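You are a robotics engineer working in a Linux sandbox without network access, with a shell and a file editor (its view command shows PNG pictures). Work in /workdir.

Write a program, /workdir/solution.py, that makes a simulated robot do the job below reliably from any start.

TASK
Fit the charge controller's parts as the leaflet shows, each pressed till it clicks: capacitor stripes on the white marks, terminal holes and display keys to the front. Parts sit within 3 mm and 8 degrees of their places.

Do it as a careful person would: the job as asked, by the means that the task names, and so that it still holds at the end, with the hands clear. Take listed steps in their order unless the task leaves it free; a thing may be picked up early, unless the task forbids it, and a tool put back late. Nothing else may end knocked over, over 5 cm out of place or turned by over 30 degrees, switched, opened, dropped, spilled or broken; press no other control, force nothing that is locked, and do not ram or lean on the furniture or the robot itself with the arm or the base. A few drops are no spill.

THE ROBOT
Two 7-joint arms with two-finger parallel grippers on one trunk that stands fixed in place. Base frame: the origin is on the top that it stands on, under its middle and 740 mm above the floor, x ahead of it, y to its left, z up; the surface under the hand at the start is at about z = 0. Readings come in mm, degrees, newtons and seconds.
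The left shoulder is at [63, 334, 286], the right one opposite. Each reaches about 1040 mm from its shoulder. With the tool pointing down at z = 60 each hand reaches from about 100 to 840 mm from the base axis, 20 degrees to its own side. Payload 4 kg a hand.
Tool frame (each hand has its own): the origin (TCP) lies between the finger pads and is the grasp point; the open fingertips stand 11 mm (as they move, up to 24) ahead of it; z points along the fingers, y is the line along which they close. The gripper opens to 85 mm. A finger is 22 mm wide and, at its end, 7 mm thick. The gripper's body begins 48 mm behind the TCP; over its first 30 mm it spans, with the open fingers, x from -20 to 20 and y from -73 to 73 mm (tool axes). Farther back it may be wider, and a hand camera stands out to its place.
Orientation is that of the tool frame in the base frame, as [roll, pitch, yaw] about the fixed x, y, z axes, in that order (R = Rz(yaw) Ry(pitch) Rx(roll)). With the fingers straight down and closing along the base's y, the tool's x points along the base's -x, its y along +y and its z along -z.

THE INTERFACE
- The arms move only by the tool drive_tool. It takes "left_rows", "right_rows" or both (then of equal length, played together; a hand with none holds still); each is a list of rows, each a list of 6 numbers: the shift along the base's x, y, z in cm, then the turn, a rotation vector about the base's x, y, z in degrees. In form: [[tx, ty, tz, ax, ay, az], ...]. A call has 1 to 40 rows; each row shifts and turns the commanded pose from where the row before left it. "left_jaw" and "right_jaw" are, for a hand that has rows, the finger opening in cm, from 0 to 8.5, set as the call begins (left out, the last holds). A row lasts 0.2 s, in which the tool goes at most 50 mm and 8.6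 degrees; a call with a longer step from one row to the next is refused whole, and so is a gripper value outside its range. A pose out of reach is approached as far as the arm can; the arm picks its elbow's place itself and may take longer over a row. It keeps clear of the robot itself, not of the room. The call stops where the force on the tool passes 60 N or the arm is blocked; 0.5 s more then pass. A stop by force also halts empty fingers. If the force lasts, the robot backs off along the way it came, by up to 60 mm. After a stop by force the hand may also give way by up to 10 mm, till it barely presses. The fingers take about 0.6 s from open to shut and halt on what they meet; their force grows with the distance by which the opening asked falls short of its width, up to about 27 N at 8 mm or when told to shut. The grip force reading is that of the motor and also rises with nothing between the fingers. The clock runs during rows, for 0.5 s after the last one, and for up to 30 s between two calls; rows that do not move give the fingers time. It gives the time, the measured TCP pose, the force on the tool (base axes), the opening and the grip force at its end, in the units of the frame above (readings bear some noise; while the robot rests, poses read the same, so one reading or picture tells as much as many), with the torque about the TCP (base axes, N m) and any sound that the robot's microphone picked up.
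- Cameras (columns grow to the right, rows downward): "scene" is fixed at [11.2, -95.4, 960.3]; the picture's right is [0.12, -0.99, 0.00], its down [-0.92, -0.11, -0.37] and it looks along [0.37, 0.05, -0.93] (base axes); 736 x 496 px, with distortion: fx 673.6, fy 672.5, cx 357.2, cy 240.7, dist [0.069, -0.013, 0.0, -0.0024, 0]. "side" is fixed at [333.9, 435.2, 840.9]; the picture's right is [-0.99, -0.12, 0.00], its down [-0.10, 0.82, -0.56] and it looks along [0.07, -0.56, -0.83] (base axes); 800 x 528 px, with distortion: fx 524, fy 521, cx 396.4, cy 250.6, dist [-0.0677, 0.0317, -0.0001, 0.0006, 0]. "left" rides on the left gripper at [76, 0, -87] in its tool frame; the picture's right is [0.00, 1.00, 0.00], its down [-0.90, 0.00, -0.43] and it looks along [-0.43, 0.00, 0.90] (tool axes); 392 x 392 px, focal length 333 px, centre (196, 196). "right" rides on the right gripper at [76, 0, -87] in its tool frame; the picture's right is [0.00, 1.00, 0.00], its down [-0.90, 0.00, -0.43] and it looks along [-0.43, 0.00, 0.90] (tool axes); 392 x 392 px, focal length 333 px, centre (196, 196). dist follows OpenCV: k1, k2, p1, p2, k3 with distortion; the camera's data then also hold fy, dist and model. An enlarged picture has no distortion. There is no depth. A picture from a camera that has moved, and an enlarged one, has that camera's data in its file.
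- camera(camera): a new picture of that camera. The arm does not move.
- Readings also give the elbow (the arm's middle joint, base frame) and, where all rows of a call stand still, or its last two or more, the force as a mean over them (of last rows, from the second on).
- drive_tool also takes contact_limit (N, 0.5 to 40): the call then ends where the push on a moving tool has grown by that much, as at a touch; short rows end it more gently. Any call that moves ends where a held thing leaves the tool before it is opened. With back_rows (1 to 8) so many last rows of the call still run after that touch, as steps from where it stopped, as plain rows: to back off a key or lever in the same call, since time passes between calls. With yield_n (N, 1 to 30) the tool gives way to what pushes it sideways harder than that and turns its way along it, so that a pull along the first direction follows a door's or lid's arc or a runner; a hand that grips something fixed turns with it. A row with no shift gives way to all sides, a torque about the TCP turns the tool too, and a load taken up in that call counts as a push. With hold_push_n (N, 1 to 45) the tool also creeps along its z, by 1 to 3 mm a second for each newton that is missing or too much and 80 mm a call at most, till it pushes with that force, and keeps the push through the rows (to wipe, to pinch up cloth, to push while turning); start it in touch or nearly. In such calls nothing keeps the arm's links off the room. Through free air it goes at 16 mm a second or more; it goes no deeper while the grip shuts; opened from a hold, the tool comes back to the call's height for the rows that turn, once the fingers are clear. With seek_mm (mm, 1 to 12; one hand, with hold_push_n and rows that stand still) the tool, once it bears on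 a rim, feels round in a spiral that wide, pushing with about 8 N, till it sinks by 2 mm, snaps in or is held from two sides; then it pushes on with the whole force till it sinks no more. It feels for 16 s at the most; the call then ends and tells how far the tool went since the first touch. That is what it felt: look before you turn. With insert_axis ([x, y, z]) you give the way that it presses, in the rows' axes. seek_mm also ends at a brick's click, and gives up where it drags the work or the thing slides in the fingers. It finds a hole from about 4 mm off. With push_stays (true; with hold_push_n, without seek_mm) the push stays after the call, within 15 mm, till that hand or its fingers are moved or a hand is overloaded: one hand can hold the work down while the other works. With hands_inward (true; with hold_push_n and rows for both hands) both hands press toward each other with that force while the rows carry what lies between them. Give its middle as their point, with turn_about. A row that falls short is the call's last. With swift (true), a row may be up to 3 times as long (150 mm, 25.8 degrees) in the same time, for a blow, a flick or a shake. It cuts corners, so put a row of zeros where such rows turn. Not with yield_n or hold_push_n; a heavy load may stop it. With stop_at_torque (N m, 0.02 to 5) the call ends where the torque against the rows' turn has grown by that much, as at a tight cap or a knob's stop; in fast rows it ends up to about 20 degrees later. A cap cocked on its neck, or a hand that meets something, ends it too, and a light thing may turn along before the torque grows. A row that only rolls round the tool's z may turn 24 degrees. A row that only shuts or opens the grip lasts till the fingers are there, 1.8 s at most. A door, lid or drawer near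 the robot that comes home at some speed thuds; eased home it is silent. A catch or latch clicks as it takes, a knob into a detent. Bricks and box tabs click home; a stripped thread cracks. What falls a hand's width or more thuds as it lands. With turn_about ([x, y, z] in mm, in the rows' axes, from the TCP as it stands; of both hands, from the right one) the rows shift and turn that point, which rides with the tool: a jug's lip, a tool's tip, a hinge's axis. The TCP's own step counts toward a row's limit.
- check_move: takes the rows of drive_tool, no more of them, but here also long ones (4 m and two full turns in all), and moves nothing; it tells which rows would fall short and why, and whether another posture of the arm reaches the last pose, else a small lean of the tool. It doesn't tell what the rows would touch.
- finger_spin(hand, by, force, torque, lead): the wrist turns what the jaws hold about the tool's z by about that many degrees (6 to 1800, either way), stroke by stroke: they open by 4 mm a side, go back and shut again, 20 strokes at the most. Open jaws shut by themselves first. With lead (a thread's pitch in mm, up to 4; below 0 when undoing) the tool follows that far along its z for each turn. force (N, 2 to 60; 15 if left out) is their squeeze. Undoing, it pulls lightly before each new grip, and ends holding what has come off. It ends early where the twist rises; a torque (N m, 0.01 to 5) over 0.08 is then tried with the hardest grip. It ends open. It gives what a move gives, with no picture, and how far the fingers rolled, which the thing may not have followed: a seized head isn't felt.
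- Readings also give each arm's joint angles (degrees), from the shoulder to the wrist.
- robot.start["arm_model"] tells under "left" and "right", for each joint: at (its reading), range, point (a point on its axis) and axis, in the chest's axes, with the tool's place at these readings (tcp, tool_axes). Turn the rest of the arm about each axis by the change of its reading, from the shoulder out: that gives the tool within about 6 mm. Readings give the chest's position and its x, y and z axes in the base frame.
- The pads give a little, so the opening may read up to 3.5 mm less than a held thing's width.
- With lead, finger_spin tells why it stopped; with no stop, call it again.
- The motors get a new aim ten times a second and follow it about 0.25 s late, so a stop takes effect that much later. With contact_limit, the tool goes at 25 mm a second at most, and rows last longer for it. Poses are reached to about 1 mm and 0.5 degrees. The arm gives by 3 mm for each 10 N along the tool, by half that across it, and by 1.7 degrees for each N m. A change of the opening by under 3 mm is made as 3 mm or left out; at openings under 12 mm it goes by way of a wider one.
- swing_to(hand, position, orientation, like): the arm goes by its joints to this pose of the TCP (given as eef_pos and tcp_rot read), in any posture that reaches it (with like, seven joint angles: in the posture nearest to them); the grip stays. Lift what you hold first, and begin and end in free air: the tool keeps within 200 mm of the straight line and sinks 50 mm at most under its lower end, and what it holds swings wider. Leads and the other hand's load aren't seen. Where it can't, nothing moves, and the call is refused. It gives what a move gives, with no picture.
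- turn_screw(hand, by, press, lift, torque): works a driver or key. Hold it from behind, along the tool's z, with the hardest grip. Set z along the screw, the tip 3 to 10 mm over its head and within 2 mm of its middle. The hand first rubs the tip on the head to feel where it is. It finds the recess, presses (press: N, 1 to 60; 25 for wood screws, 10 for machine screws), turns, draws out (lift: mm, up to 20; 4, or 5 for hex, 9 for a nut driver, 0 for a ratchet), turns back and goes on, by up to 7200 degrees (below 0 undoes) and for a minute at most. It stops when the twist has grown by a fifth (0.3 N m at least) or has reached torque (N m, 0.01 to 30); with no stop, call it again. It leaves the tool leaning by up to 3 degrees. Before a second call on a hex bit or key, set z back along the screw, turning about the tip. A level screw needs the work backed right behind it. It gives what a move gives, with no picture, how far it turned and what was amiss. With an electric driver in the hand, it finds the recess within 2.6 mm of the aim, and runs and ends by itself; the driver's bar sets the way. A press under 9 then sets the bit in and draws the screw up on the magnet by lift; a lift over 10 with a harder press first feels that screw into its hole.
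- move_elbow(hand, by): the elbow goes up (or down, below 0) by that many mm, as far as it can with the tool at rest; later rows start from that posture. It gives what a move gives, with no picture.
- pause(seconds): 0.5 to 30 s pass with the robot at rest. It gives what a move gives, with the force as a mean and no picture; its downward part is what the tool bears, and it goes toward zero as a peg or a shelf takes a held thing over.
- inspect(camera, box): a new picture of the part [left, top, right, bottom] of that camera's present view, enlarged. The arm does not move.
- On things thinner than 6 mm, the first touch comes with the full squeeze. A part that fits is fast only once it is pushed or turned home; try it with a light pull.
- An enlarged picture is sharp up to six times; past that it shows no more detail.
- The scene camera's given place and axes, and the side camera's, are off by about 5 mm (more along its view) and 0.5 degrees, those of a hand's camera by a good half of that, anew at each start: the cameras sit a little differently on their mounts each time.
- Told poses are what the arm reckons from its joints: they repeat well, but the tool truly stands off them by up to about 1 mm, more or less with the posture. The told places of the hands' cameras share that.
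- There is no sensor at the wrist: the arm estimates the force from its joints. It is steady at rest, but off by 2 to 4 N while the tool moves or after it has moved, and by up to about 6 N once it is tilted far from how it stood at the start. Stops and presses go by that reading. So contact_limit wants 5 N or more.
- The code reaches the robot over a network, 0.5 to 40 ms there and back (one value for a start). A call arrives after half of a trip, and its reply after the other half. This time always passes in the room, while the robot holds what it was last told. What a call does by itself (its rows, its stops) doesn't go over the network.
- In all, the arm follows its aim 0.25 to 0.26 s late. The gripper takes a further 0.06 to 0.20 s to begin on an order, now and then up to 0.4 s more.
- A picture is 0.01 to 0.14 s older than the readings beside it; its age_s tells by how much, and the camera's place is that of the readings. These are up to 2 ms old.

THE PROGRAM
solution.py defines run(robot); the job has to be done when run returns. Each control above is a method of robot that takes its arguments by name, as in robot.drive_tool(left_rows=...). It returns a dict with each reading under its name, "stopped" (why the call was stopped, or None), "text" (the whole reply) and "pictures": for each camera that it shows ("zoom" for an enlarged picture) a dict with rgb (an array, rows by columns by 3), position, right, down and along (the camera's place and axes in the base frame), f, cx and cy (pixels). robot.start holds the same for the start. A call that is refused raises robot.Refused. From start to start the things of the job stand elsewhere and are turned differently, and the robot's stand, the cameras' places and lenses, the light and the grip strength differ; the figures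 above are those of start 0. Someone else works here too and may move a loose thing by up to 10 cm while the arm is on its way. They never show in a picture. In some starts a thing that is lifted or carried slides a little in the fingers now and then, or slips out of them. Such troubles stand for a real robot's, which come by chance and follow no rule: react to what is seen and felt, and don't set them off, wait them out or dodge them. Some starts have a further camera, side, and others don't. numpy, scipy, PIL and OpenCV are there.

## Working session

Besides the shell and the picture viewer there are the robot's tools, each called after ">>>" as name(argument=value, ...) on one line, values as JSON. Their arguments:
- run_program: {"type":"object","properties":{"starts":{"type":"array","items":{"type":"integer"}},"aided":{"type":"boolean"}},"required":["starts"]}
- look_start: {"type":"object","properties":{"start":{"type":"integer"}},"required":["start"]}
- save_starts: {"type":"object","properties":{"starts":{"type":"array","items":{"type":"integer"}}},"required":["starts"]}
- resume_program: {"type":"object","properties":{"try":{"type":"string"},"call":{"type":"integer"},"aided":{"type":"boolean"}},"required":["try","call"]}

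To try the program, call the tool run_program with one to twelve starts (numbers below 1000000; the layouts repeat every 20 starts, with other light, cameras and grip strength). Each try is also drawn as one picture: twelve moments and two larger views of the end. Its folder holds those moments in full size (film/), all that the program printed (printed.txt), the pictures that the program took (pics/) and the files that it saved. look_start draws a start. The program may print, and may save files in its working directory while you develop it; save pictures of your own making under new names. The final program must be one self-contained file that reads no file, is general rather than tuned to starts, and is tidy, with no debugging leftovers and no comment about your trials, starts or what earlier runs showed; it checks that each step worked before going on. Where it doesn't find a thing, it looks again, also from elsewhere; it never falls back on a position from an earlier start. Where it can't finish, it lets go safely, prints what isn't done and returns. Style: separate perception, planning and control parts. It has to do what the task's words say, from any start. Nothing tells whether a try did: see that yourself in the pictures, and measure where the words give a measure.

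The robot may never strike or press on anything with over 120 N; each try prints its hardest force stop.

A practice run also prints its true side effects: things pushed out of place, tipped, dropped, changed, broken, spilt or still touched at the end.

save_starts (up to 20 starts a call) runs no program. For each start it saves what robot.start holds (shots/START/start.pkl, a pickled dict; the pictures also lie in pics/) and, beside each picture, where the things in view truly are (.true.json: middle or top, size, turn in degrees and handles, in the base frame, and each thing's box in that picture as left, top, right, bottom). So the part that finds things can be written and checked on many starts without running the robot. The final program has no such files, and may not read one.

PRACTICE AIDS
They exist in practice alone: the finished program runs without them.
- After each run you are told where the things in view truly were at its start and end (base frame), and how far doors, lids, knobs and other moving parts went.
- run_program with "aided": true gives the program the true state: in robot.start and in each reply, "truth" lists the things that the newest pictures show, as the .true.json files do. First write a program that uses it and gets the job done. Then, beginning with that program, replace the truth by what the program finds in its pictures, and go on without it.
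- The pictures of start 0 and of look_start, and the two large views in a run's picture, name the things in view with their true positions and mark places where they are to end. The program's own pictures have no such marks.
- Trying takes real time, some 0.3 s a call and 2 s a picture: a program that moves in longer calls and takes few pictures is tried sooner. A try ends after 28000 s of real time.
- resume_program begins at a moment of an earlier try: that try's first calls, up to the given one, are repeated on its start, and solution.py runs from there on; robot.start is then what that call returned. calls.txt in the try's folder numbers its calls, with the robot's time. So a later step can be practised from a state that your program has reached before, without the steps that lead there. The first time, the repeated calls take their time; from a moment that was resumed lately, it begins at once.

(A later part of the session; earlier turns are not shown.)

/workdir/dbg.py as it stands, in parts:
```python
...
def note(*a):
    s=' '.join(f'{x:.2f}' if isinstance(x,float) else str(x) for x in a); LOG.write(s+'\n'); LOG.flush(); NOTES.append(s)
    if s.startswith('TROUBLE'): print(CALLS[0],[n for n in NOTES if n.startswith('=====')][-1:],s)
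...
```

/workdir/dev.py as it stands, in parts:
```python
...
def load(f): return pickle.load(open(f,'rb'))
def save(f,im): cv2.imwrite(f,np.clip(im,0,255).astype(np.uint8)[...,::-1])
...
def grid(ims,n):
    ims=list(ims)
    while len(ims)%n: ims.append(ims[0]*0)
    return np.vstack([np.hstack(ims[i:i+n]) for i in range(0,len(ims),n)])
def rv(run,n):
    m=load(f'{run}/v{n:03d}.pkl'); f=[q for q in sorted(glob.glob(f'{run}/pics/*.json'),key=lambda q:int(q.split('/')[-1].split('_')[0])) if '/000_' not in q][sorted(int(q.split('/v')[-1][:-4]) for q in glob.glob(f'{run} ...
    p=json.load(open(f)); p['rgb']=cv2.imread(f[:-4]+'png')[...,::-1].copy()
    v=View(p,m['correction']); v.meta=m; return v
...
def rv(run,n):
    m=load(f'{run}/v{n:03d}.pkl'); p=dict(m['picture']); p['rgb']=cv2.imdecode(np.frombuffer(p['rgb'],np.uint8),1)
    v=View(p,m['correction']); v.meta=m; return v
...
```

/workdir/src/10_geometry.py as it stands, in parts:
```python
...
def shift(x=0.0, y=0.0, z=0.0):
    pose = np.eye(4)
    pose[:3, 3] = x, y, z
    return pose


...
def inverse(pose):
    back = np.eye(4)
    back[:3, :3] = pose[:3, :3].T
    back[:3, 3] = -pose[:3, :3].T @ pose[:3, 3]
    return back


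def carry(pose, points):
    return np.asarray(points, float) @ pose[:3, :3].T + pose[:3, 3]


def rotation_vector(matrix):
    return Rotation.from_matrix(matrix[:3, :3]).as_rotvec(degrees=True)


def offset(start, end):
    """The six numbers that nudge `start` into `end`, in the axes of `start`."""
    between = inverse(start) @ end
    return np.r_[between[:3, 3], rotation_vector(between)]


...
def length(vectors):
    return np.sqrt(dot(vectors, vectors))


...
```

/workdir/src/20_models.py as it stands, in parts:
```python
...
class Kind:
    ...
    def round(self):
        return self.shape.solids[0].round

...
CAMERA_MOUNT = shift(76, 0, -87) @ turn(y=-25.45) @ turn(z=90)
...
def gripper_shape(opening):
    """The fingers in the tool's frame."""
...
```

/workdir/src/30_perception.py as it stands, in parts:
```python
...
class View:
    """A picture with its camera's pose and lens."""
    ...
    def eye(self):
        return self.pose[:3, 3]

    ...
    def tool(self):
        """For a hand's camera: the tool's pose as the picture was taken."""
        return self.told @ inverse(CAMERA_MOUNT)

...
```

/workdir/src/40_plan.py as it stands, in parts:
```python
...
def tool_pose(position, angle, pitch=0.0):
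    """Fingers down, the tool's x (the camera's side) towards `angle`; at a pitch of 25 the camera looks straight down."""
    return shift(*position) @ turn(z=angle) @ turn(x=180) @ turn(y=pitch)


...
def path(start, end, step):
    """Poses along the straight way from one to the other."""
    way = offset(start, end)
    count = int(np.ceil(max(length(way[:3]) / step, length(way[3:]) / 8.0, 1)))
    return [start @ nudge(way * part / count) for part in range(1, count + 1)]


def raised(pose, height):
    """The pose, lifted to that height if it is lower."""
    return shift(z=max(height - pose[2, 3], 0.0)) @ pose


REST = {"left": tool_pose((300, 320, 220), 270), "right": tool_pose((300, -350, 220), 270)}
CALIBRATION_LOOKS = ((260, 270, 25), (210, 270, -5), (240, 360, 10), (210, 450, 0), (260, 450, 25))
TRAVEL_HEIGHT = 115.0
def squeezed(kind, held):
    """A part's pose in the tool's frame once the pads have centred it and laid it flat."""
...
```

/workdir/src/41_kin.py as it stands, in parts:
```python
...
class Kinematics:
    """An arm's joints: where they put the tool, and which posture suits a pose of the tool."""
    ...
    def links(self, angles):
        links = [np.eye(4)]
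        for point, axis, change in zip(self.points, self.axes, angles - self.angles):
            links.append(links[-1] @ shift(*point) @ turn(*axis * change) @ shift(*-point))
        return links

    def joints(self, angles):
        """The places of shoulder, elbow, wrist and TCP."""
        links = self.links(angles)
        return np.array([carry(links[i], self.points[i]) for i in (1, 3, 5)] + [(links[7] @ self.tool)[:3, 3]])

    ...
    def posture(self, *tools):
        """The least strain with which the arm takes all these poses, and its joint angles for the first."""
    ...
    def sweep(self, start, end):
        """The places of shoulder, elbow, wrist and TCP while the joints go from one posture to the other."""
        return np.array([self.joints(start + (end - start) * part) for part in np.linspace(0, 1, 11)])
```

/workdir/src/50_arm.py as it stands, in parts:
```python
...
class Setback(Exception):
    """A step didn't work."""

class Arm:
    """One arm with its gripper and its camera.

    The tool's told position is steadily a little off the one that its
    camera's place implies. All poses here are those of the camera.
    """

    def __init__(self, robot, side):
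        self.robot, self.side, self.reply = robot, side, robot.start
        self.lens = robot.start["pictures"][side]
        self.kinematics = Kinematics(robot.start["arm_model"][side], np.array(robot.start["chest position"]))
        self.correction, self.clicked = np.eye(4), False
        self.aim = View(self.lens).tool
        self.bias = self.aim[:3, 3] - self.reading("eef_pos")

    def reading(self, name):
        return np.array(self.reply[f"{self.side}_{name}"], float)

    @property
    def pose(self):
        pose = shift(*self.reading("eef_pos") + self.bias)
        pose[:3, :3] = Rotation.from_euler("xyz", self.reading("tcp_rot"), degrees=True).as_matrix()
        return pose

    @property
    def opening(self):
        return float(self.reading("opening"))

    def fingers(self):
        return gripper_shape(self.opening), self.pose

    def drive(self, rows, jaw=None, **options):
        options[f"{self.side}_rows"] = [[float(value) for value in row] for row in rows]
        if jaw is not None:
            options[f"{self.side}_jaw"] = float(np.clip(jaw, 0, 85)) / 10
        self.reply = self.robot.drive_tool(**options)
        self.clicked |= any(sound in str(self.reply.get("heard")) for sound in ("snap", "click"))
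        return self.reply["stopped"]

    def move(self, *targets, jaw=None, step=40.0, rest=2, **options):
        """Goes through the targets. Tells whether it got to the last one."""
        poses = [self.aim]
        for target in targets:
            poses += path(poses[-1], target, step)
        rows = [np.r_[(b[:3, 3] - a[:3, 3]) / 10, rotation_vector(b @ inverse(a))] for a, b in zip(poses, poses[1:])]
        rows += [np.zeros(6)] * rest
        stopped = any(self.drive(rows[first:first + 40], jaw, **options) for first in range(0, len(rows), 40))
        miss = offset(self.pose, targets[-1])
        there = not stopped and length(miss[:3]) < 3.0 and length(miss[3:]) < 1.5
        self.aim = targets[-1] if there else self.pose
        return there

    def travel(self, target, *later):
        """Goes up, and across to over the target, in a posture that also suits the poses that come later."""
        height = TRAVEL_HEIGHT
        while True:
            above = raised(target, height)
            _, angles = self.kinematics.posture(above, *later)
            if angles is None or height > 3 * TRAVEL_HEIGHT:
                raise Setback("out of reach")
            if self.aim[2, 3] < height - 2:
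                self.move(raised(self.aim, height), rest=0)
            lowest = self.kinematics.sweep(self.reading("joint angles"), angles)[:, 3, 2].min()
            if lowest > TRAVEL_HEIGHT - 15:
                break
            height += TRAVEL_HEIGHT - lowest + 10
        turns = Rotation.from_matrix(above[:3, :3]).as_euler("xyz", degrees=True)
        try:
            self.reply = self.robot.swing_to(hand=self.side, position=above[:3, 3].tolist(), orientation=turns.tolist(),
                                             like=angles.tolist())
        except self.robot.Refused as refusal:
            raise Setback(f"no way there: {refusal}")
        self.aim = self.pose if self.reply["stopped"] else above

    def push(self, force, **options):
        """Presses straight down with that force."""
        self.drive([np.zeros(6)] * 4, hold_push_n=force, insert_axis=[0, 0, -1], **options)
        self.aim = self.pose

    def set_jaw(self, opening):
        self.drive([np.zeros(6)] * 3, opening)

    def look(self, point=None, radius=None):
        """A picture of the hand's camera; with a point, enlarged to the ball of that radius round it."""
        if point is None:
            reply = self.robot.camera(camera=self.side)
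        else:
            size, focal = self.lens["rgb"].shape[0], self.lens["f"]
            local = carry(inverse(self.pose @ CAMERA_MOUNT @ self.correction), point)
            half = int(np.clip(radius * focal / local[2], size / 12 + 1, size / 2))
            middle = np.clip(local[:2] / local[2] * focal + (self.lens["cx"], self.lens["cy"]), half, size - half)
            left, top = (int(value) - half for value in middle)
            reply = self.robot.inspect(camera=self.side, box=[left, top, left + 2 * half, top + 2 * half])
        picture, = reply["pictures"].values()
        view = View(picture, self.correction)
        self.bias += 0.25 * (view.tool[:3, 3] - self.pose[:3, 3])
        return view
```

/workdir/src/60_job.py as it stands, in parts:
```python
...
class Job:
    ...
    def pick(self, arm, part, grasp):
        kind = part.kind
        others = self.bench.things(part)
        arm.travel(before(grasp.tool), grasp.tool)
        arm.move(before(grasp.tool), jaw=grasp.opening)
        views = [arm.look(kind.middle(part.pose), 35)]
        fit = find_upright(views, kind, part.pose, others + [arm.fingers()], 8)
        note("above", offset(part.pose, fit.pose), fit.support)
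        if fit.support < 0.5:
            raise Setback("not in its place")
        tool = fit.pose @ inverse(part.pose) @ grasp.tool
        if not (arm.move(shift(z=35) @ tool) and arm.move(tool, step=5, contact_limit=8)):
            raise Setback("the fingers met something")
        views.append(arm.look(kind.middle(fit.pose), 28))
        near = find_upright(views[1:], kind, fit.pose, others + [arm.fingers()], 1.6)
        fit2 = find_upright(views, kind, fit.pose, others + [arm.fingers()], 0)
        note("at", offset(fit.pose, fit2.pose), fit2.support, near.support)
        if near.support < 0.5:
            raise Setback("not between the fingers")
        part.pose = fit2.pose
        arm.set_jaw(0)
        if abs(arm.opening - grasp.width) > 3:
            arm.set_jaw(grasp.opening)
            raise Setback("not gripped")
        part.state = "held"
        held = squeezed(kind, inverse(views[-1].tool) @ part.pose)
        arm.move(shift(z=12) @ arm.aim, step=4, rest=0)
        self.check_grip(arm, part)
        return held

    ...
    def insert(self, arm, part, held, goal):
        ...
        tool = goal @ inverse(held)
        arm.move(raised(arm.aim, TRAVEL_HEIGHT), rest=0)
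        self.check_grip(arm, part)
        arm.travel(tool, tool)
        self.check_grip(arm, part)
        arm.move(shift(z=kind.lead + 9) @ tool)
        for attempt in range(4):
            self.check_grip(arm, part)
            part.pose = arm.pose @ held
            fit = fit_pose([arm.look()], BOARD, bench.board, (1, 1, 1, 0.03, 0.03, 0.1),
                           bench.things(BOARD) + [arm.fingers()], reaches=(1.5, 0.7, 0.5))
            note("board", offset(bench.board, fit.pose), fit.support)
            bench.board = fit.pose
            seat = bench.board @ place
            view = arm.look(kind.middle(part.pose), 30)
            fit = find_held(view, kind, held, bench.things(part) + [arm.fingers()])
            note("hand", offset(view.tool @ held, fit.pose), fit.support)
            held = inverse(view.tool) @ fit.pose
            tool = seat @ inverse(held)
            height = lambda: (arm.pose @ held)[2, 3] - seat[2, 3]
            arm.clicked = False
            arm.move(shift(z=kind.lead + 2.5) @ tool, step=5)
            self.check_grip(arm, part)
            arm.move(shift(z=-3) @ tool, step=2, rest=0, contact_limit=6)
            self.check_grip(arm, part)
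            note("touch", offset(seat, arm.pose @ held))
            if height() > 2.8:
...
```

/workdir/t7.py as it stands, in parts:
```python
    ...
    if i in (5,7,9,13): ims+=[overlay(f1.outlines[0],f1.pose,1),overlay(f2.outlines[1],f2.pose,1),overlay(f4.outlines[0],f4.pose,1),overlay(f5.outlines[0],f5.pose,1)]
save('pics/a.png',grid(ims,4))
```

View /workdir/start0/pics/000_scene.png

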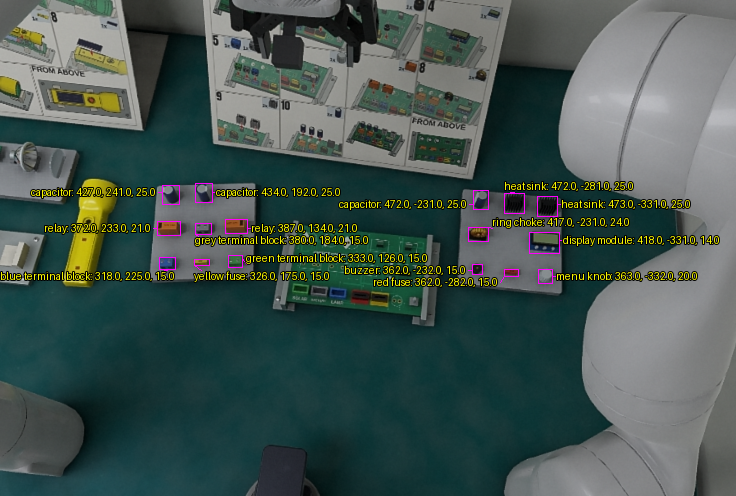

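```bash
cd /workdir && cat > t10.py <<'EOF'
from dev import *
run='runs/011_start1'
ims=[]
for n in (32,40,60,67,73,80,174,181,197,204,210,222,229,235,249,256):
    v=rv(run,n); im=cv2.resize(np.clip(v.rgb*1.3,0,255).astype(np.uint8),(380,380)); cv2.putText(im,str(n),(5,20),0,.7,(255,255,0),2); ims.append(im)
save('pics/a.png',grid(ims,4))
EOF
python3 t10.py; sed -n 31,144p runs/011_start1/log.txt | cut -c1-260
```

```text
===== red fuse
   #27 84.3 r [257.1, -275.2, 114.5] [179.8, -15.2, -116.4] F[0.0, 2.1, 3.4] op 85.2/0.1 SWING to [ 256.7 -275.   115. ] like [  63.   20.   42.  135.   -5.   41. -134.] got [  62.   19.   43.  137.   -4.   41. -133.] E[132.0, -207.8, 682.1]  
   #28 86.1 r [257.1, -275.2, 114.6] [179.8, -15.2, -116.4] F[0.0, 2.0, 3.4] op 17.2/0.1 {'right_jaw': 1.7}  
   #29 inspect right aim-cam [-0.64  0.45 -2.22  0.17 -0.19  0.02] bias [-0.52 -1.11 -1.65]
above [-1.37 -0.18  0.1   0.    0.    0.03] 0.92
   #30 87.5 r [248.1, -290.7, 75.6] [-179.9, -14.9, -116.4] F[2.3, -0.6, 4.0] op 17.2/0.0   
   #31 89.9 r [248.6, -291.0, 40.6] [-179.9, -14.9, -116.5] F[2.6, 0.2, 1.8] op 17.2/0.0 {'contact_limit': 8}  
   #32 inspect right aim-cam [-1.01 -0.18 -2.05 -0.15  0.05 -0.07] bias [-0.53 -1.11 -1.63]
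at [ 0.06 -0.04  0.7   0.    0.    0.06] 0.88 0.99
   #33 91.5 r [248.6, -290.9, 40.7] [-179.9, -14.9, -116.5] F[2.6, 0.3, 1.9] op 5.2/36.6 {'right_jaw': 0.0}  
   #34 92.7 r [248.1, -291.2, 52.2] [-179.9, -14.9, -116.5] F[-0.4, 0.4, 0.5] op 5.2/36.6   
   #35 93.6 r [248.6, -291.4, 115.2] [-179.9, -14.9, -116.4] F[1.7, -0.6, 1.9] op 5.2/36.4   
   #36 94.3 r [248.7, -291.4, 152.5] [-179.9, -14.9, -116.4] F[0.0, 1.2, 1.4] op 5.2/36.7   
   #37 104.1 r [294.7, -69.5, 152.2] [-180.0, -14.9, 90.0] F[1.0, -1.0, 2.5] op 5.2/36.6 SWING to [294.5 -69.4 152.4] like [  1.  18. -46. 127.   5.  30.  41.] got [  0.  20. -46. 126.   7.  30.  41.] E[197.2, -336.9, 684.0]  
   #38 105.5 r [294.3, -69.5, 81.1] [179.9, -14.9, 90.0] F[1.0, -1.4, 1.1] op 5.2/36.3   
   #39 camera right aim-cam [ 1.27  0.69 -1.14  0.12  0.09 -0.  ] bias [-0.63 -1.18 -1.64]
board [-0.12 -0.02  0.02  0.01  0.    0.01] 0.97
   #40 inspect right aim-cam [ 1.27  0.59 -1.15  0.12  0.09 -0.  ] bias [-0.58 -1.1  -1.65]
hand [-0.15 -0.06 -2.52  0.02 18.18 -0.44] 0.54
   #41 107.3 r [294.2, -77.6, 74.4] [-179.9, -33.1, 90.4] F[-0.2, 0.1, 2.3] op 5.2/36.0   
   #42 108.8 r [294.7, -78.3, 70.1] [-179.9, -33.0, 90.4] F[-1.7, -1.7, 1.3] op 5.2/36.3 {'contact_limit': 6} stopped in row 5 (right hand): the force on the tool changed by as much as was asked; the commanded pose now l 
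touch [-1.19  0.41  2.26  0.16  0.12  0.02]
   #43 110.2 r [295.0, -78.7, 69.5] [179.8, -33.4, 90.6] F[-2.7, -4.9, 13.3] op 5.2/36.2 {'hold_push_n': 14}  
push 14 1.75 False
   #44 111.5 r [295.0, -78.8, 69.4] [179.8, -33.4, 90.6] F[-3.3, -7.2, 16.9] op 5.2/36.0 {'hold_push_n': 18}  
push 18 1.65 False
   #45 112.9 r [295.0, -79.0, 69.2] [179.7, -33.6, 90.7] F[-3.8, -8.2, 22.8] op 5.2/36.9 {'hold_push_n': 22}  
push 22 1.49 False
   #46 114.2 r [295.0, -79.2, 69.0] [179.7, -33.7, 90.8] F[-4.0, -8.7, 25.9] op 5.2/36.4 {'hold_push_n': 26}  
push 26 1.31 False
   #47 115.5 r [295.0, -79.3, 68.9] [179.6, -33.7, 90.8] F[-4.1, -8.7, 29.5] op 5.2/36.4 {'hold_push_n': 30}  
push 30 1.21 False
   #48 117.5 r [295.0, -79.2, 68.4] [179.6, -33.7, 90.9] F[0.5, -1.0, 3.2] op 10.0/0.1 {'right_jaw': 1.02}  
   #49 119.3 r [292.0, -115.8, 121.8] [179.2, -32.9, 92.0] F[-0.3, -1.8, 3.0] op 10.0/0.0  stopped in row 7 (right hand): the arm was blocked (upper arm on something outside); the commanded pose is now {'the right upper arm leant on something, up to 66 N': ''}
   #50 inspect right aim-cam [-0.23  0.03 -0.2   0.05  0.07 -0.03] bias [-0.53 -1.04 -1.65]
seated [-0.45  0.13 -3.52  0.04 -0.08 -0.02] 0.56 False
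===== yellow fuse
   #51 120.4 r [288.2, -111.6, 126.9] [179.2, -32.9, 92.6] F[-0.3, -1.8, 1.2] op 10.0/0.0  stopped in row 1 (right hand): the arm was blocked (upper arm on something outside); the commanded pose is now {'the right upper arm leant on something, up to 51 N': ''}
   #52 121.3 r [286.3, -109.5, 130.5] [178.9, -33.1, 93.4] F[-0.1, -1.6, 1.7] op 10.0/0.1  stopped in row 2 (right hand): the arm was blocked (upper arm on something outside); the commanded pose is now {'the right upper arm leant on something, up to 29 N': ''}
   #53 122.1 r [283.0, -106.6, 133.9] [178.7, -33.2, 94.5] F[-0.2, -0.9, 1.6] op 10.0/0.1  stopped in row 2 (right hand): the arm was blocked (upper arm on something outside); the commanded pose is now {'the right upper arm leant on something, up to 49 N': ''}
   #54 129.4 r [300.0, -350.1, 220.4] [-179.9, 0.0, -90.1] F[0.1, -0.8, 0.1] op 10.0/0.0 SWING to [ 300. -350.  220.] like [ -3.  -3.  -0. 127.   0.  56. -87.] got [-16.  -2. -10. 126.  -0.  56. -84.] E[40.1, -330.0, 706.1]  {'the right upper arm leant on some
   #55 141.6 l [182.1, 170.7, 114.5] [-179.8, -15.2, 91.7] F[-0.2, -0.4, -1.2] op 85.2/0.0 SWING to [181.8 171.2 115. ] like [  96.   21.   41.  134.   -8.   43. -140.] got [  95.   19.   41.  136.   -6.   43. -141.] E[56.1, 188.1, 682.0]  
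   #56 143.6 l [182.0, 170.7, 114.4] [179.9, -15.0, 91.8] F[-0.4, 0.1, -0.6] op 16.8/0.2 {'left_jaw': 1.7}  
   #57 inspect left aim-cam [ 1.65 -0.65 -0.24  0.05  0.06  0.19] bias [ 0.66 -1.37 -0.46]
above [ 0.59 -0.41 -0.01  0.   -0.   -0.11] 0.92
   #58 145.0 l [180.4, 190.1, 76.5] [179.9, -15.1, 91.8] F[-0.1, -1.0, -1.1] op 16.8/0.1   
   #59 147.4 l [180.8, 190.3, 41.6] [179.9, -15.1, 91.4] F[-0.2, -0.7, -0.8] op 16.8/0.0 {'contact_limit': 8}  
   #60 inspect left aim-cam [ 1.06 -0.47 -0.4   0.14 -0.01 -0.09] bias [ 0.62 -1.27 -0.36]
at [-0.03  0.07  0.36  0.   -0.    0.03] 0.92 1.00
   #61 149.0 l [180.8, 190.2, 41.6] [179.9, -15.1, 91.4] F[-0.2, -0.7, -0.5] op 5.2/36.8 {'left_jaw': 0.0}  
   #62 150.2 l [181.1, 190.6, 53.7] [179.9, -15.1, 91.3] F[0.7, 0.0, -1.8] op 5.2/36.9   
   #63 151.1 l [180.6, 190.2, 114.6] [179.9, -15.1, 91.4] F[0.1, 0.4, -1.2] op 5.2/36.6   
   #64 161.3 l [294.6, -89.4, 114.9] [-180.0, -15.0, -89.9] F[-1.5, -0.4, -0.1] op 5.2/36.6 SWING to [294.5 -89.7 115. ] like [ 56.  30.  -0. 109. -17.  30.  48.] got [ 54.  30.  -2. 110. -16.  29.  47.] E[186.1, 166.1, 652.1]  
   #65 162.4 l [294.4, -89.5, 82.1] [-179.9, -15.0, -89.9] F[-1.3, -0.9, -0.7] op 5.2/36.4   
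   #66 camera left aim-cam [-1.5   0.7  -0.63 -0.13 -0.04  0.11] bias [ 0.62 -1.24 -0.42]
board [ 0.44  1.17  0.92 -0.    0.   -0.1 ] 0.98
   #67 inspect left aim-cam [-1.48  0.69 -0.73 -0.12 -0.04  0.12] bias [ 0.67 -1.38 -0.33]
hand [ -0.84  -0.1    1.15   0.12 -15.46   0.16] 0.82
   #68 164.4 l [295.1, -82.5, 72.8] [179.9, -30.4, -90.2] F[-0.7, -0.1, -0.6] op 5.2/36.0   
   #69 165.6 l [294.9, -82.4, 72.0] [179.9, -30.4, -90.2] F[-1.2, 0.0, -0.5] op 5.2/36.5 {'contact_limit': 6} stopped in row 4 (left hand): the force on the tool changed by as much as was asked; the commanded pose now li 
touch [-1.65  0.01  7.2   0.21 -0.07 -0.02]
   #70 166.9 l [295.0, -82.3, 71.9] [-179.9, -30.8, -90.3] F[-2.5, 3.5, 10.3] op 5.2/36.7 {'hold_push_n': 10}  
rim 7.19
   #71 168.3 l [295.6, -80.5, 75.1] [-179.8, -30.3, -90.4] F[-1.5, 0.2, -1.1] op 5.2/36.8   
   #72 camera left aim-cam [-0.15  0.01 -0.31 -0.02 -0.04 -0.02] bias [ 0.7  -1.48 -0.28]
board [ 0.05  0.09 -0.21  0.    0.   -0.01] 0.93
   #73 inspect left aim-cam [-0.15  0.01 -0.31 -0.02 -0.04 -0.02] bias [ 0.71 -1.55 -0.33]
hand [  3.68   0.11   2.83  -0.28 -19.71   0.53] 0.90
   #74 170.1 l [295.4, -77.4, 66.5] [179.8, -50.0, -90.7] F[-2.1, 0.0, 1.9] op 5.2/36.4   
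   #75 171.3 l [295.3, -77.5, 66.7] [179.8, -50.1, -90.7] F[-2.5, -0.1, 0.8] op 5.2/36.1 {'contact_limit': 6} stopped in row 3 (left hand): the force on the tool changed by as much as was asked; the commanded pose now li 
touch [ 0.07 -0.01  9.22  0.1  -0.08 -0.09]
   #76 172.6 l [295.3, -77.3, 66.5] [-180.0, -50.4, -91.0] F[-2.5, 1.7, 9.7] op 5.2/36.6 {'hold_push_n': 10}  
rim 9.10
   #77 183.6 l [294.5, -75.6, 66.0] [-178.0, -50.3, -93.8] F[-0.1, -0.2, 0.0] op 5.2/36.7 {'hold_push_n': 12, 'seek_mm': 3} stopped in row 4 (left hand): it sank and bears again, or is held from two sides; the commanded pose is now th {'the left tool went sinc
seek 8.58
   #78 185.0 l [295.0, -78.3, 72.3] [179.8, -50.4, -90.8] F[-1.3, -0.6, -0.4] op 5.2/36.7   
   #79 camera left aim-cam [-0.6  -0.39 -0.91  0.19 -0.19 -0.09] bias [ 0.71 -1.6  -0.37]
board [-0.03  0.02 -0.12  0.    0.   -0.  ] 0.94
   #80 inspect left aim-cam [-0.59 -0.28 -0.9   0.19 -0.19 -0.1 ] bias [ 0.66 -1.68 -0.36]
hand [-0.05 -0.14 -0.18  0.11  0.07  0.04] 0.67
   #81 186.6 l [295.1, -77.7, 66.6] [-179.7, -50.0, -91.2] F[-1.7, 1.1, 3.2] op 5.2/36.4   
   #82 187.7 l [295.4, -77.1, 66.0] [-179.8, -50.0, -91.2] F[-1.5, 0.5, 1.3] op 5.2/36.6 {'contact_limit': 6} stopped in row 3 (left hand): the force on the tool changed by as much as was asked; the commanded pose now li 
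touch [ 0.28 -0.21  8.44 -0.05 -0.1  -0.24]
   #83 189.0 l [295.3, -77.4, 65.9] [-179.6, -50.3, -91.4] F[-2.1, 2.2, 10.1] op 5.2/36.5 {'hold_push_n': 10}  
rim 8.43
   #84 205.8 l [295.9, -74.8, 65.8] [-179.9, -50.0, -90.6] F[-1.3, 3.6, 7.3] op 5.2/35.9 {'hold_push_n': 12, 'seek_mm': 3}  {'the left tool went since the first touch': [0.5, 2.7, -0.3]}
seek 8.24
   #85 207.1 l [295.5, -78.4, 69.4] [179.8, -50.0, -91.3] F[-1.4, -0.1, 0.4] op 5.2/36.4   
   #86 camera left aim-cam [-0.13 -0.08  0.19 -0.02 -0.05 -0.04] bias [ 0.66 -1.74 -0.35]
board [-0.25  0.19 -0.    0.    0.   -0.02] 0.93
   #87 inspect left aim-cam [-0.13 -0.09  0.19 -0.02 -0.05 -0.04] bias [ 0.64 -1.72 -0.29]
hand [-0.13 -0.02 -0.03  0.01 -0.02 -0.  ] 0.68
   #88 208.5 l [294.9, -77.0, 65.8] [-179.4, -50.2, -91.4] F[-1.0, -1.0, -0.6] op 5.2/36.6   
   #89 209.8 l [294.9, -76.9, 65.6] [-179.4, -50.2, -91.4] F[-1.3, -0.6, -0.2] op 5.2/36.1 {'contact_limit': 6} stopped in row 4 (left hand): the force on the tool changed by as much as was asked; the commanded pose now li 
touch [ 0.05  0.38  8.17 -0.28  0.09 -0.11]
   #90 211.1 l [294.9, -76.9, 65.5] [-179.1, -50.6, -91.8] F[-1.8, 1.8, 10.9] op 5.2/36.5 {'hold_push_n': 10}  
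rim 8.19
   #91 227.8 l [296.3, -74.1, 65.6] [-179.9, -50.4, -92.2] F[-4.0, 2.9, 7.6] op 5.2/37.0 {'hold_push_n': 12, 'seek_mm': 3}  {'the left tool went since the first touch': [1.4, 2.7, -0.1]}
seek 8.23
   #92 229.2 l [296.7, -77.7, 69.1] [-179.7, -50.2, -90.6] F[-4.0, 0.2, 1.1] op 5.2/36.7   
   #93 230.5 l [295.7, -77.1, 65.1] [-179.4, -50.4, -91.0] F[-4.3, 4.0, 12.2] op 5.2/35.9 {'hold_push_n': 14}  
push 14 7.73 False
   #94 231.8 l [295.7, -77.1, 65.0] [-179.4, -50.6, -91.1] F[-5.5, 5.7, 17.5] op 5.2/36.1 {'hold_push_n': 18}  
push 18 7.69 False
   #95 233.2 l [295.7, -77.1, 65.0] [-179.2, -50.7, -91.2] F[-5.6, 6.7, 22.0] op 5.2/36.2 {'hold_push_n': 22}  
push 22 7.72 False
   #96 234.5 l [295.6, -77.1, 64.9] [-179.1, -50.9, -91.4] F[-5.6, 7.7, 26.4] op 5.2/35.9 {'hold_push_n': 26}  
push 26 7.68 False
   #97 235.9 l [295.6, -77.8, 64.7] [-179.0, -51.1, -91.5] F[-6.0, 7.2, 29.2] op 5.2/36.4 {'hold_push_n': 30}  
push 30 7.53 False
   #98 237.8 l [295.6, -78.1, 64.6] [-179.0, -51.1, -91.6] F[-0.8, -0.7, -0.3] op 10.0/0.1 {'left_jaw': 1.02}  
   #99 239.9 l [298.6, -18.9, 103.1] [-179.2, -50.0, -91.0] F[-0.9, -0.6, 1.3] op 10.0/0.0   
   #100 inspect left aim-cam [ 0.02 -0.26 -0.09 -0.1  -0.03  0.  ] bias [ 0.62 -1.71 -0.25]
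seated [-0.01 -0.47  3.47  0.1  -0.   -0.48] 0.45 False
```

View /workdir/pics/a.png

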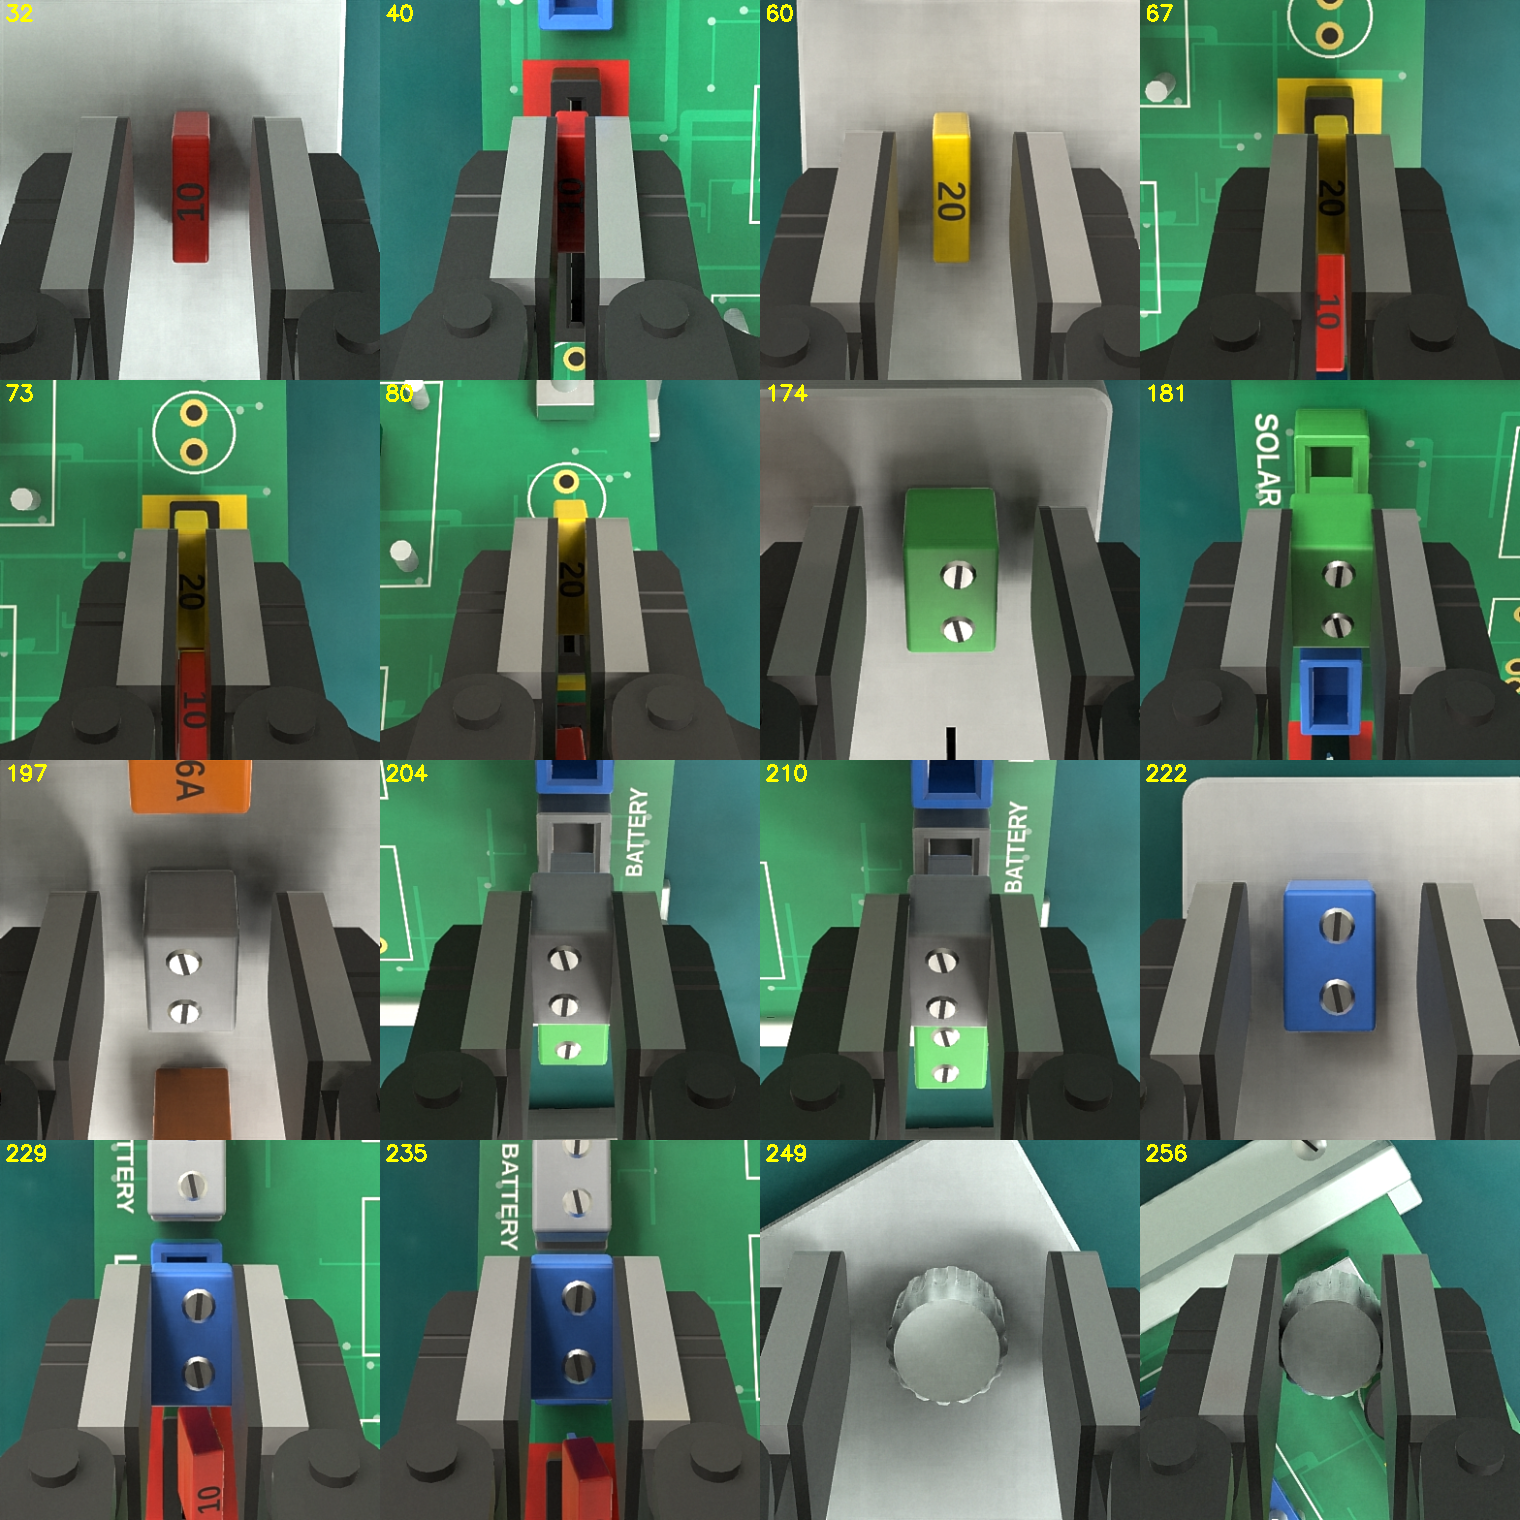

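```bash
cd /workdir && python3 - <<'EOF'
import re
s=open('src/50_arm.py').read()
s=s[:s.index('class Arm:')]+'''class Arm:
    """One arm with its gripper and its camera.

    The tool's told position is steadily a little off the one that its
    camera's place implies. All poses here are those of the camera.
    """

    def __init__(self, robot, side):
        self.robot, self.side, self.reply = robot, side, robot.start
        self.lens = robot.start["pictures"][side]
        self.kinematics = Kinematics(robot.start["arm_model"][side], np.array(robot.start["chest position"]))
        self.correction, self.clicked = np.eye(4), False
        self.pose = View(self.lens).tool
        self.bias = self.pose[:3, 3] - self.reading("eef_pos")

    def reading(self, name):
        return np.array(self.reply[f"{self.side}_{name}"], float)

    @property
    def opening(self):
        return float(self.reading("opening"))

    def fingers(self):
        return gripper_shape(self.opening), self.pose

    def take(self, reply):
        """Notes what a move reports. Tells whether it ran to its end."""
        self.reply = reply
        self.pose = shift(*self.reading("eef_pos") + self.bias)
        self.pose[:3, :3] = Rotation.from_euler("xyz", self.reading("tcp_rot"), degrees=True).as_matrix()
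        self.clicked |= any(sound in str(reply.get("heard")) for sound in ("snap", "click"))
        return not reply["stopped"]

    def drive(self, rows, jaw=None, **options):
        options[f"{self.side}_rows"] = [[float(value) for value in row] for row in rows]
        if jaw is not None:
            options[f"{self.side}_jaw"] = float(np.clip(jaw, 0, 85)) / 10
        return self.take(self.robot.drive_tool(**options))

    def move(self, *targets, jaw=None, step=40.0, rest=1, **options):
        """Goes through the targets. Tells whether it got to the last one."""
        poses = [self.pose]
        for target in targets:
            poses += path(poses[-1], target, step)
        rows = [np.r_[(b[:3, 3] - a[:3, 3]) / 10, rotation_vector(b @ inverse(a))] for a, b in zip(poses, poses[1:])]
        rows += [np.zeros(6)] * rest
        ended = all(self.drive(rows[first:first + 40], jaw, **options) for first in range(0, len(rows), 40))
        miss = offset(self.pose, targets[-1])
        return ended and length(miss[:3]) < 3.0 and length(miss[3:]) < 1.5

    def travel(self, target, *later):
        """Goes up, and across to over the target, in a posture that also suits the poses that come later."""
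        height = TRAVEL_HEIGHT
        while True:
            above = raised(target, height)
            _, angles = self.kinematics.posture(above, *later)
            if angles is None or height > 3 * TRAVEL_HEIGHT:
                raise Setback("out of reach")
            if self.pose[2, 3] < height - 3:
                self.move(raised(self.pose, height), rest=0)
            lowest = self.kinematics.sweep(self.reading("joint angles"), angles)[:, 3, 2].min()
            if lowest > TRAVEL_HEIGHT - 15:
                break
            height += TRAVEL_HEIGHT - lowest + 10
        turns = Rotation.from_matrix(above[:3, :3]).as_euler("xyz", degrees=True)
        try:
            self.take(self.robot.swing_to(hand=self.side, position=(above[:3, 3] - self.bias).tolist(),
                                          orientation=turns.tolist(), like=angles.tolist()))
        except self.robot.Refused as refusal:
            raise Setback(f"no way there: {refusal}")

    def push(self, force, **options):
        """Presses straight down with that force."""
        self.drive([np.zeros(6)] * 4, hold_push_n=force, insert_axis=[0, 0, -1], **options)

    def set_jaw(self, opening):
        self.drive([np.zeros(6)] * 3, opening)

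    def look(self, point=None, radius=None):
        """A picture of the hand's camera; with a point, enlarged to the ball of that radius round it."""
        if point is None:
            reply = self.robot.camera(camera=self.side)
        else:
            size, focal = self.lens["rgb"].shape[0], self.lens["f"]
            local = carry(inverse(self.pose @ CAMERA_MOUNT @ self.correction), point)
            half = int(np.clip(radius * focal / local[2], size / 12 + 1, size / 2))
            middle = np.clip(local[:2] / local[2] * focal + (self.lens["cx"], self.lens["cy"]), half, size - half)
            left, top = (int(value) - half for value in middle)
            reply = self.robot.inspect(camera=self.side, box=[left, top, left + 2 * half, top + 2 * half])
        picture, = reply["pictures"].values()
        view = View(picture, self.correction)
        self.bias += 0.25 * (view.tool[:3, 3] - self.reading("eef_pos") - self.bias)
        self.pose = view.tool
        return view
'''
open('src/50_arm.py','w').write(s)
s=open('src/60_job.py').read()
s=s.replace('arm.aim','arm.pose')
s=s.replace('''        held = squeezed(kind, inverse(views[-1].tool) @ part.pose)
''','''        held = squeezed(kind, inverse(views[-1].tool) @ part.pose)
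        note("REF", held)
        arm.look(kind.middle(arm.pose @ held), 30)
''')
s=s.replace('''            held = inverse(view.tool) @ fit.pose
''','')
s=s.replace('''            view = arm.look(kind.middle(part.pose), 30)
''','''            note("CUR", held)
            view = arm.look(kind.middle(part.pose), 30)
''')
open('src/60_job.py','w').write(s)
s=open('src/40_plan.py').read()
s=s.replace('''REST = {"left": tool_pose((300, 320, 220), 270), "right": tool_pose((300, -350, 220), 270)}''','''REST = {"left": tool_pose((400, 340, 620), 360, -35), "right": tool_pose((400, -340, 620), 360, -35)}''')
open('src/40_plan.py','w').write(s)
EOF
cat > t11.py <<'EOF'
from dev import *
st=load('shots/0/start.pkl')
for side in ('left','right'):
    k=Kinematics(st['arm_model'][side],np.array(st['chest position']))
    y=340 if side=='left' else -340
    for pos in((400,y,620),(380,y,560),(400,y,700),(350,y,500)):
      for ang,p in((360,-35),(360,-50),(180,35),(180,50),(360,0),(270,0)):
        t=tool_pose(pos,ang,p); s,a=k.posture(t)
        print(side,pos,ang,p,round(s,1),None if a is None else (np.round(a),np.round(k.joints(a)[1:3]).tolist()))
    print(k.ranges,k.upper,k.fore,k.hand)
EOF
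python3 t11.py | cut -c1-190 | tail -32; cat shots/0/pics/*scene.true.json | head -c 900; sed -n 1,8p runs/011_start1/calls.txt | cut -c1-200
```

```text
 [-175.  175.]] 420.8089564031736 314.39329628564485 309.5001766748802
right (400, -340, 620) 360 -35 inf None
right (400, -340, 620) 360 -50 inf None
right (400, -340, 620) 180 35 inf None
right (400, -340, 620) 180 50 inf None
right (400, -340, 620) 360 0 inf None
right (400, -340, 620) 270 0 inf None
right (380, -340, 560) 360 -35 inf None
right (380, -340, 560) 360 -50 inf None
right (380, -340, 560) 180 35 inf None
right (380, -340, 560) 180 50 inf None
right (380, -340, 560) 360 0 inf None
right (380, -340, 560) 270 0 inf None
right (400, -340, 700) 360 -35 inf None
right (400, -340, 700) 360 -50 inf None
right (400, -340, 700) 180 35 inf None
right (400, -340, 700) 180 50 inf None
right (400, -340, 700) 360 0 inf None
right (400, -340, 700) 270 0 inf None
right (350, -340, 500) 360 -35 inf None
right (350, -340, 500) 360 -50 inf None
right (350, -340, 500) 180 35 inf None
right (350, -340, 500) 180 50 inf None
right (350, -340, 500) 360 0 inf None
right (350, -340, 500) 270 0 inf None
[[-175.  175.]
 [-126.  126.]
 [-175.  175.]
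 [   2.  145.]
 [-175.  175.]
 [-117.  117.]
 [-175.  175.]] 420.78720227723477 314.42361489647845 309.5001201288509
{"time_s": 0.0, "things": [{"name": "red fuse", "centre": [362.0, -282.0, 15.0], "size": [19.0, 5.0, 19.0], "yaw": -90.0, "tilt": 0, "foot_top_z": [6.0, 25.0], "box": [504, 269, 518, 276]}, {"name": "yellow fuse", "centre": [326.0, 175.0, 15.0], "size": [19.0, 5.0, 19.0], "yaw": -81.0, "tilt": 0, "foot_top_z": [6.0, 25.0], "box": [194, 259, 209, 265]}, {"name": "buzzer", "centre": [362.0, -232.0, 15.0], "size": [14.0, 14.0, 14.0], "yaw": -90.0, "tilt": 0, "foot_top_z": [8.0, 22.0], "box": [472, 264, 482, 274]}, {"name": "display module", "centre": [418.0, -331.0, 14.0], "size": [44.0, 28.0, 15.0], "yaw": -90.0, "tilt": 0, "foot_top_z": [6.0, 21.0], "box": [529, 232, 559, 253]}, {"name": "green terminal block", "centre": [333.0, 126.0, 15.0], "size": [20.0, 13.0, 22.0], "yaw": 99.0, "tilt": 0, "foot_top_z": [5.0, 26.0], "box": [228, 255, 242, 267]}, {"name": "grey terminal block", "centre1 5.5 s swing_to
2 9.7 s swing_to
3 9.7 s inspect
4 13.0 s swing_to
5 13.0 s inspect
6 18.7 s swing_to
7 18.7 s inspect
8 23.2 s swing_to
```

```bash
cd /workdir && cat > t11.py <<'EOF'
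from dev import *
st=load('shots/0/start.pkl')
for side in ('left','right'):
    k=Kinematics(st['arm_model'][side],np.array(st['chest position']))
    a=np.array([0,-12,0,62,0,90,0.]); T=k.links(a)[7]@k.tool
    print(T.round(2),k.joints(a))
    y=334 if side=='left' else -334
    for ang,p in((360,-40),(360,40),(180,40),(180,-40)):
        t=tool_pose((415,y,660),ang,p); print(ang,p,t[:3,2],k.posture(t))
EOF
python3 t11.py
```

```text
[[  0.77  -0.     0.64 412.42]
 [ -0.    -1.    -0.   328.58]
 [  0.64  -0.    -0.77 662.27]
 [  0.     0.     0.     1.  ]] [[ 60.08 335.26 285.6 ]
 [-27.39 335.33 697.22]
 [213.38 328.71 899.28]
 [412.42 328.58 662.27]]
360 -40 [-0.64  0.   -0.77] (inf, None)
360 40 [ 0.64 -0.   -0.77] (np.float64(1.979937768836168e-05), array([  0.46, -11.91,   0.  ,  62.46,   0.3 ,  89.44,  -0.36]))
180 40 [-0.64  0.   -0.77] (inf, None)
180 -40 [ 0.64  0.   -0.77] (np.float64(15.252216660391323), array([ 75.94, -18.82,  32.8 ,  62.46,  35.67,  97.65, 154.74]))
[[   0.77   -0.      0.64  412.42]
 [  -0.     -1.      0.   -328.87]
 [   0.64   -0.     -0.77  662.12]
 [   0.      0.      0.      1.  ]] [[  60.09 -335.43  285.6 ]
 [ -27.39 -335.53  697.19]
 [ 213.47 -328.91  899.2 ]
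 [ 412.42 -328.87  662.12]]
360 -40 [-0.64  0.   -0.77] (inf, None)
360 40 [ 0.64 -0.   -0.77] (np.float64(2.5340596245119404e-05), array([  0.52, -11.91,  -0.  ,  62.47,   0.34,  89.45,  -0.4 ]))
180 40 [-0.64  0.   -0.77] (inf, None)
180 -40 [ 0.64  0.   -0.77] (np.float64(15.27942161257663), array([ 75.99, -18.83,  32.79,  62.47,  35.71,  97.67, 154.7 ]))
```

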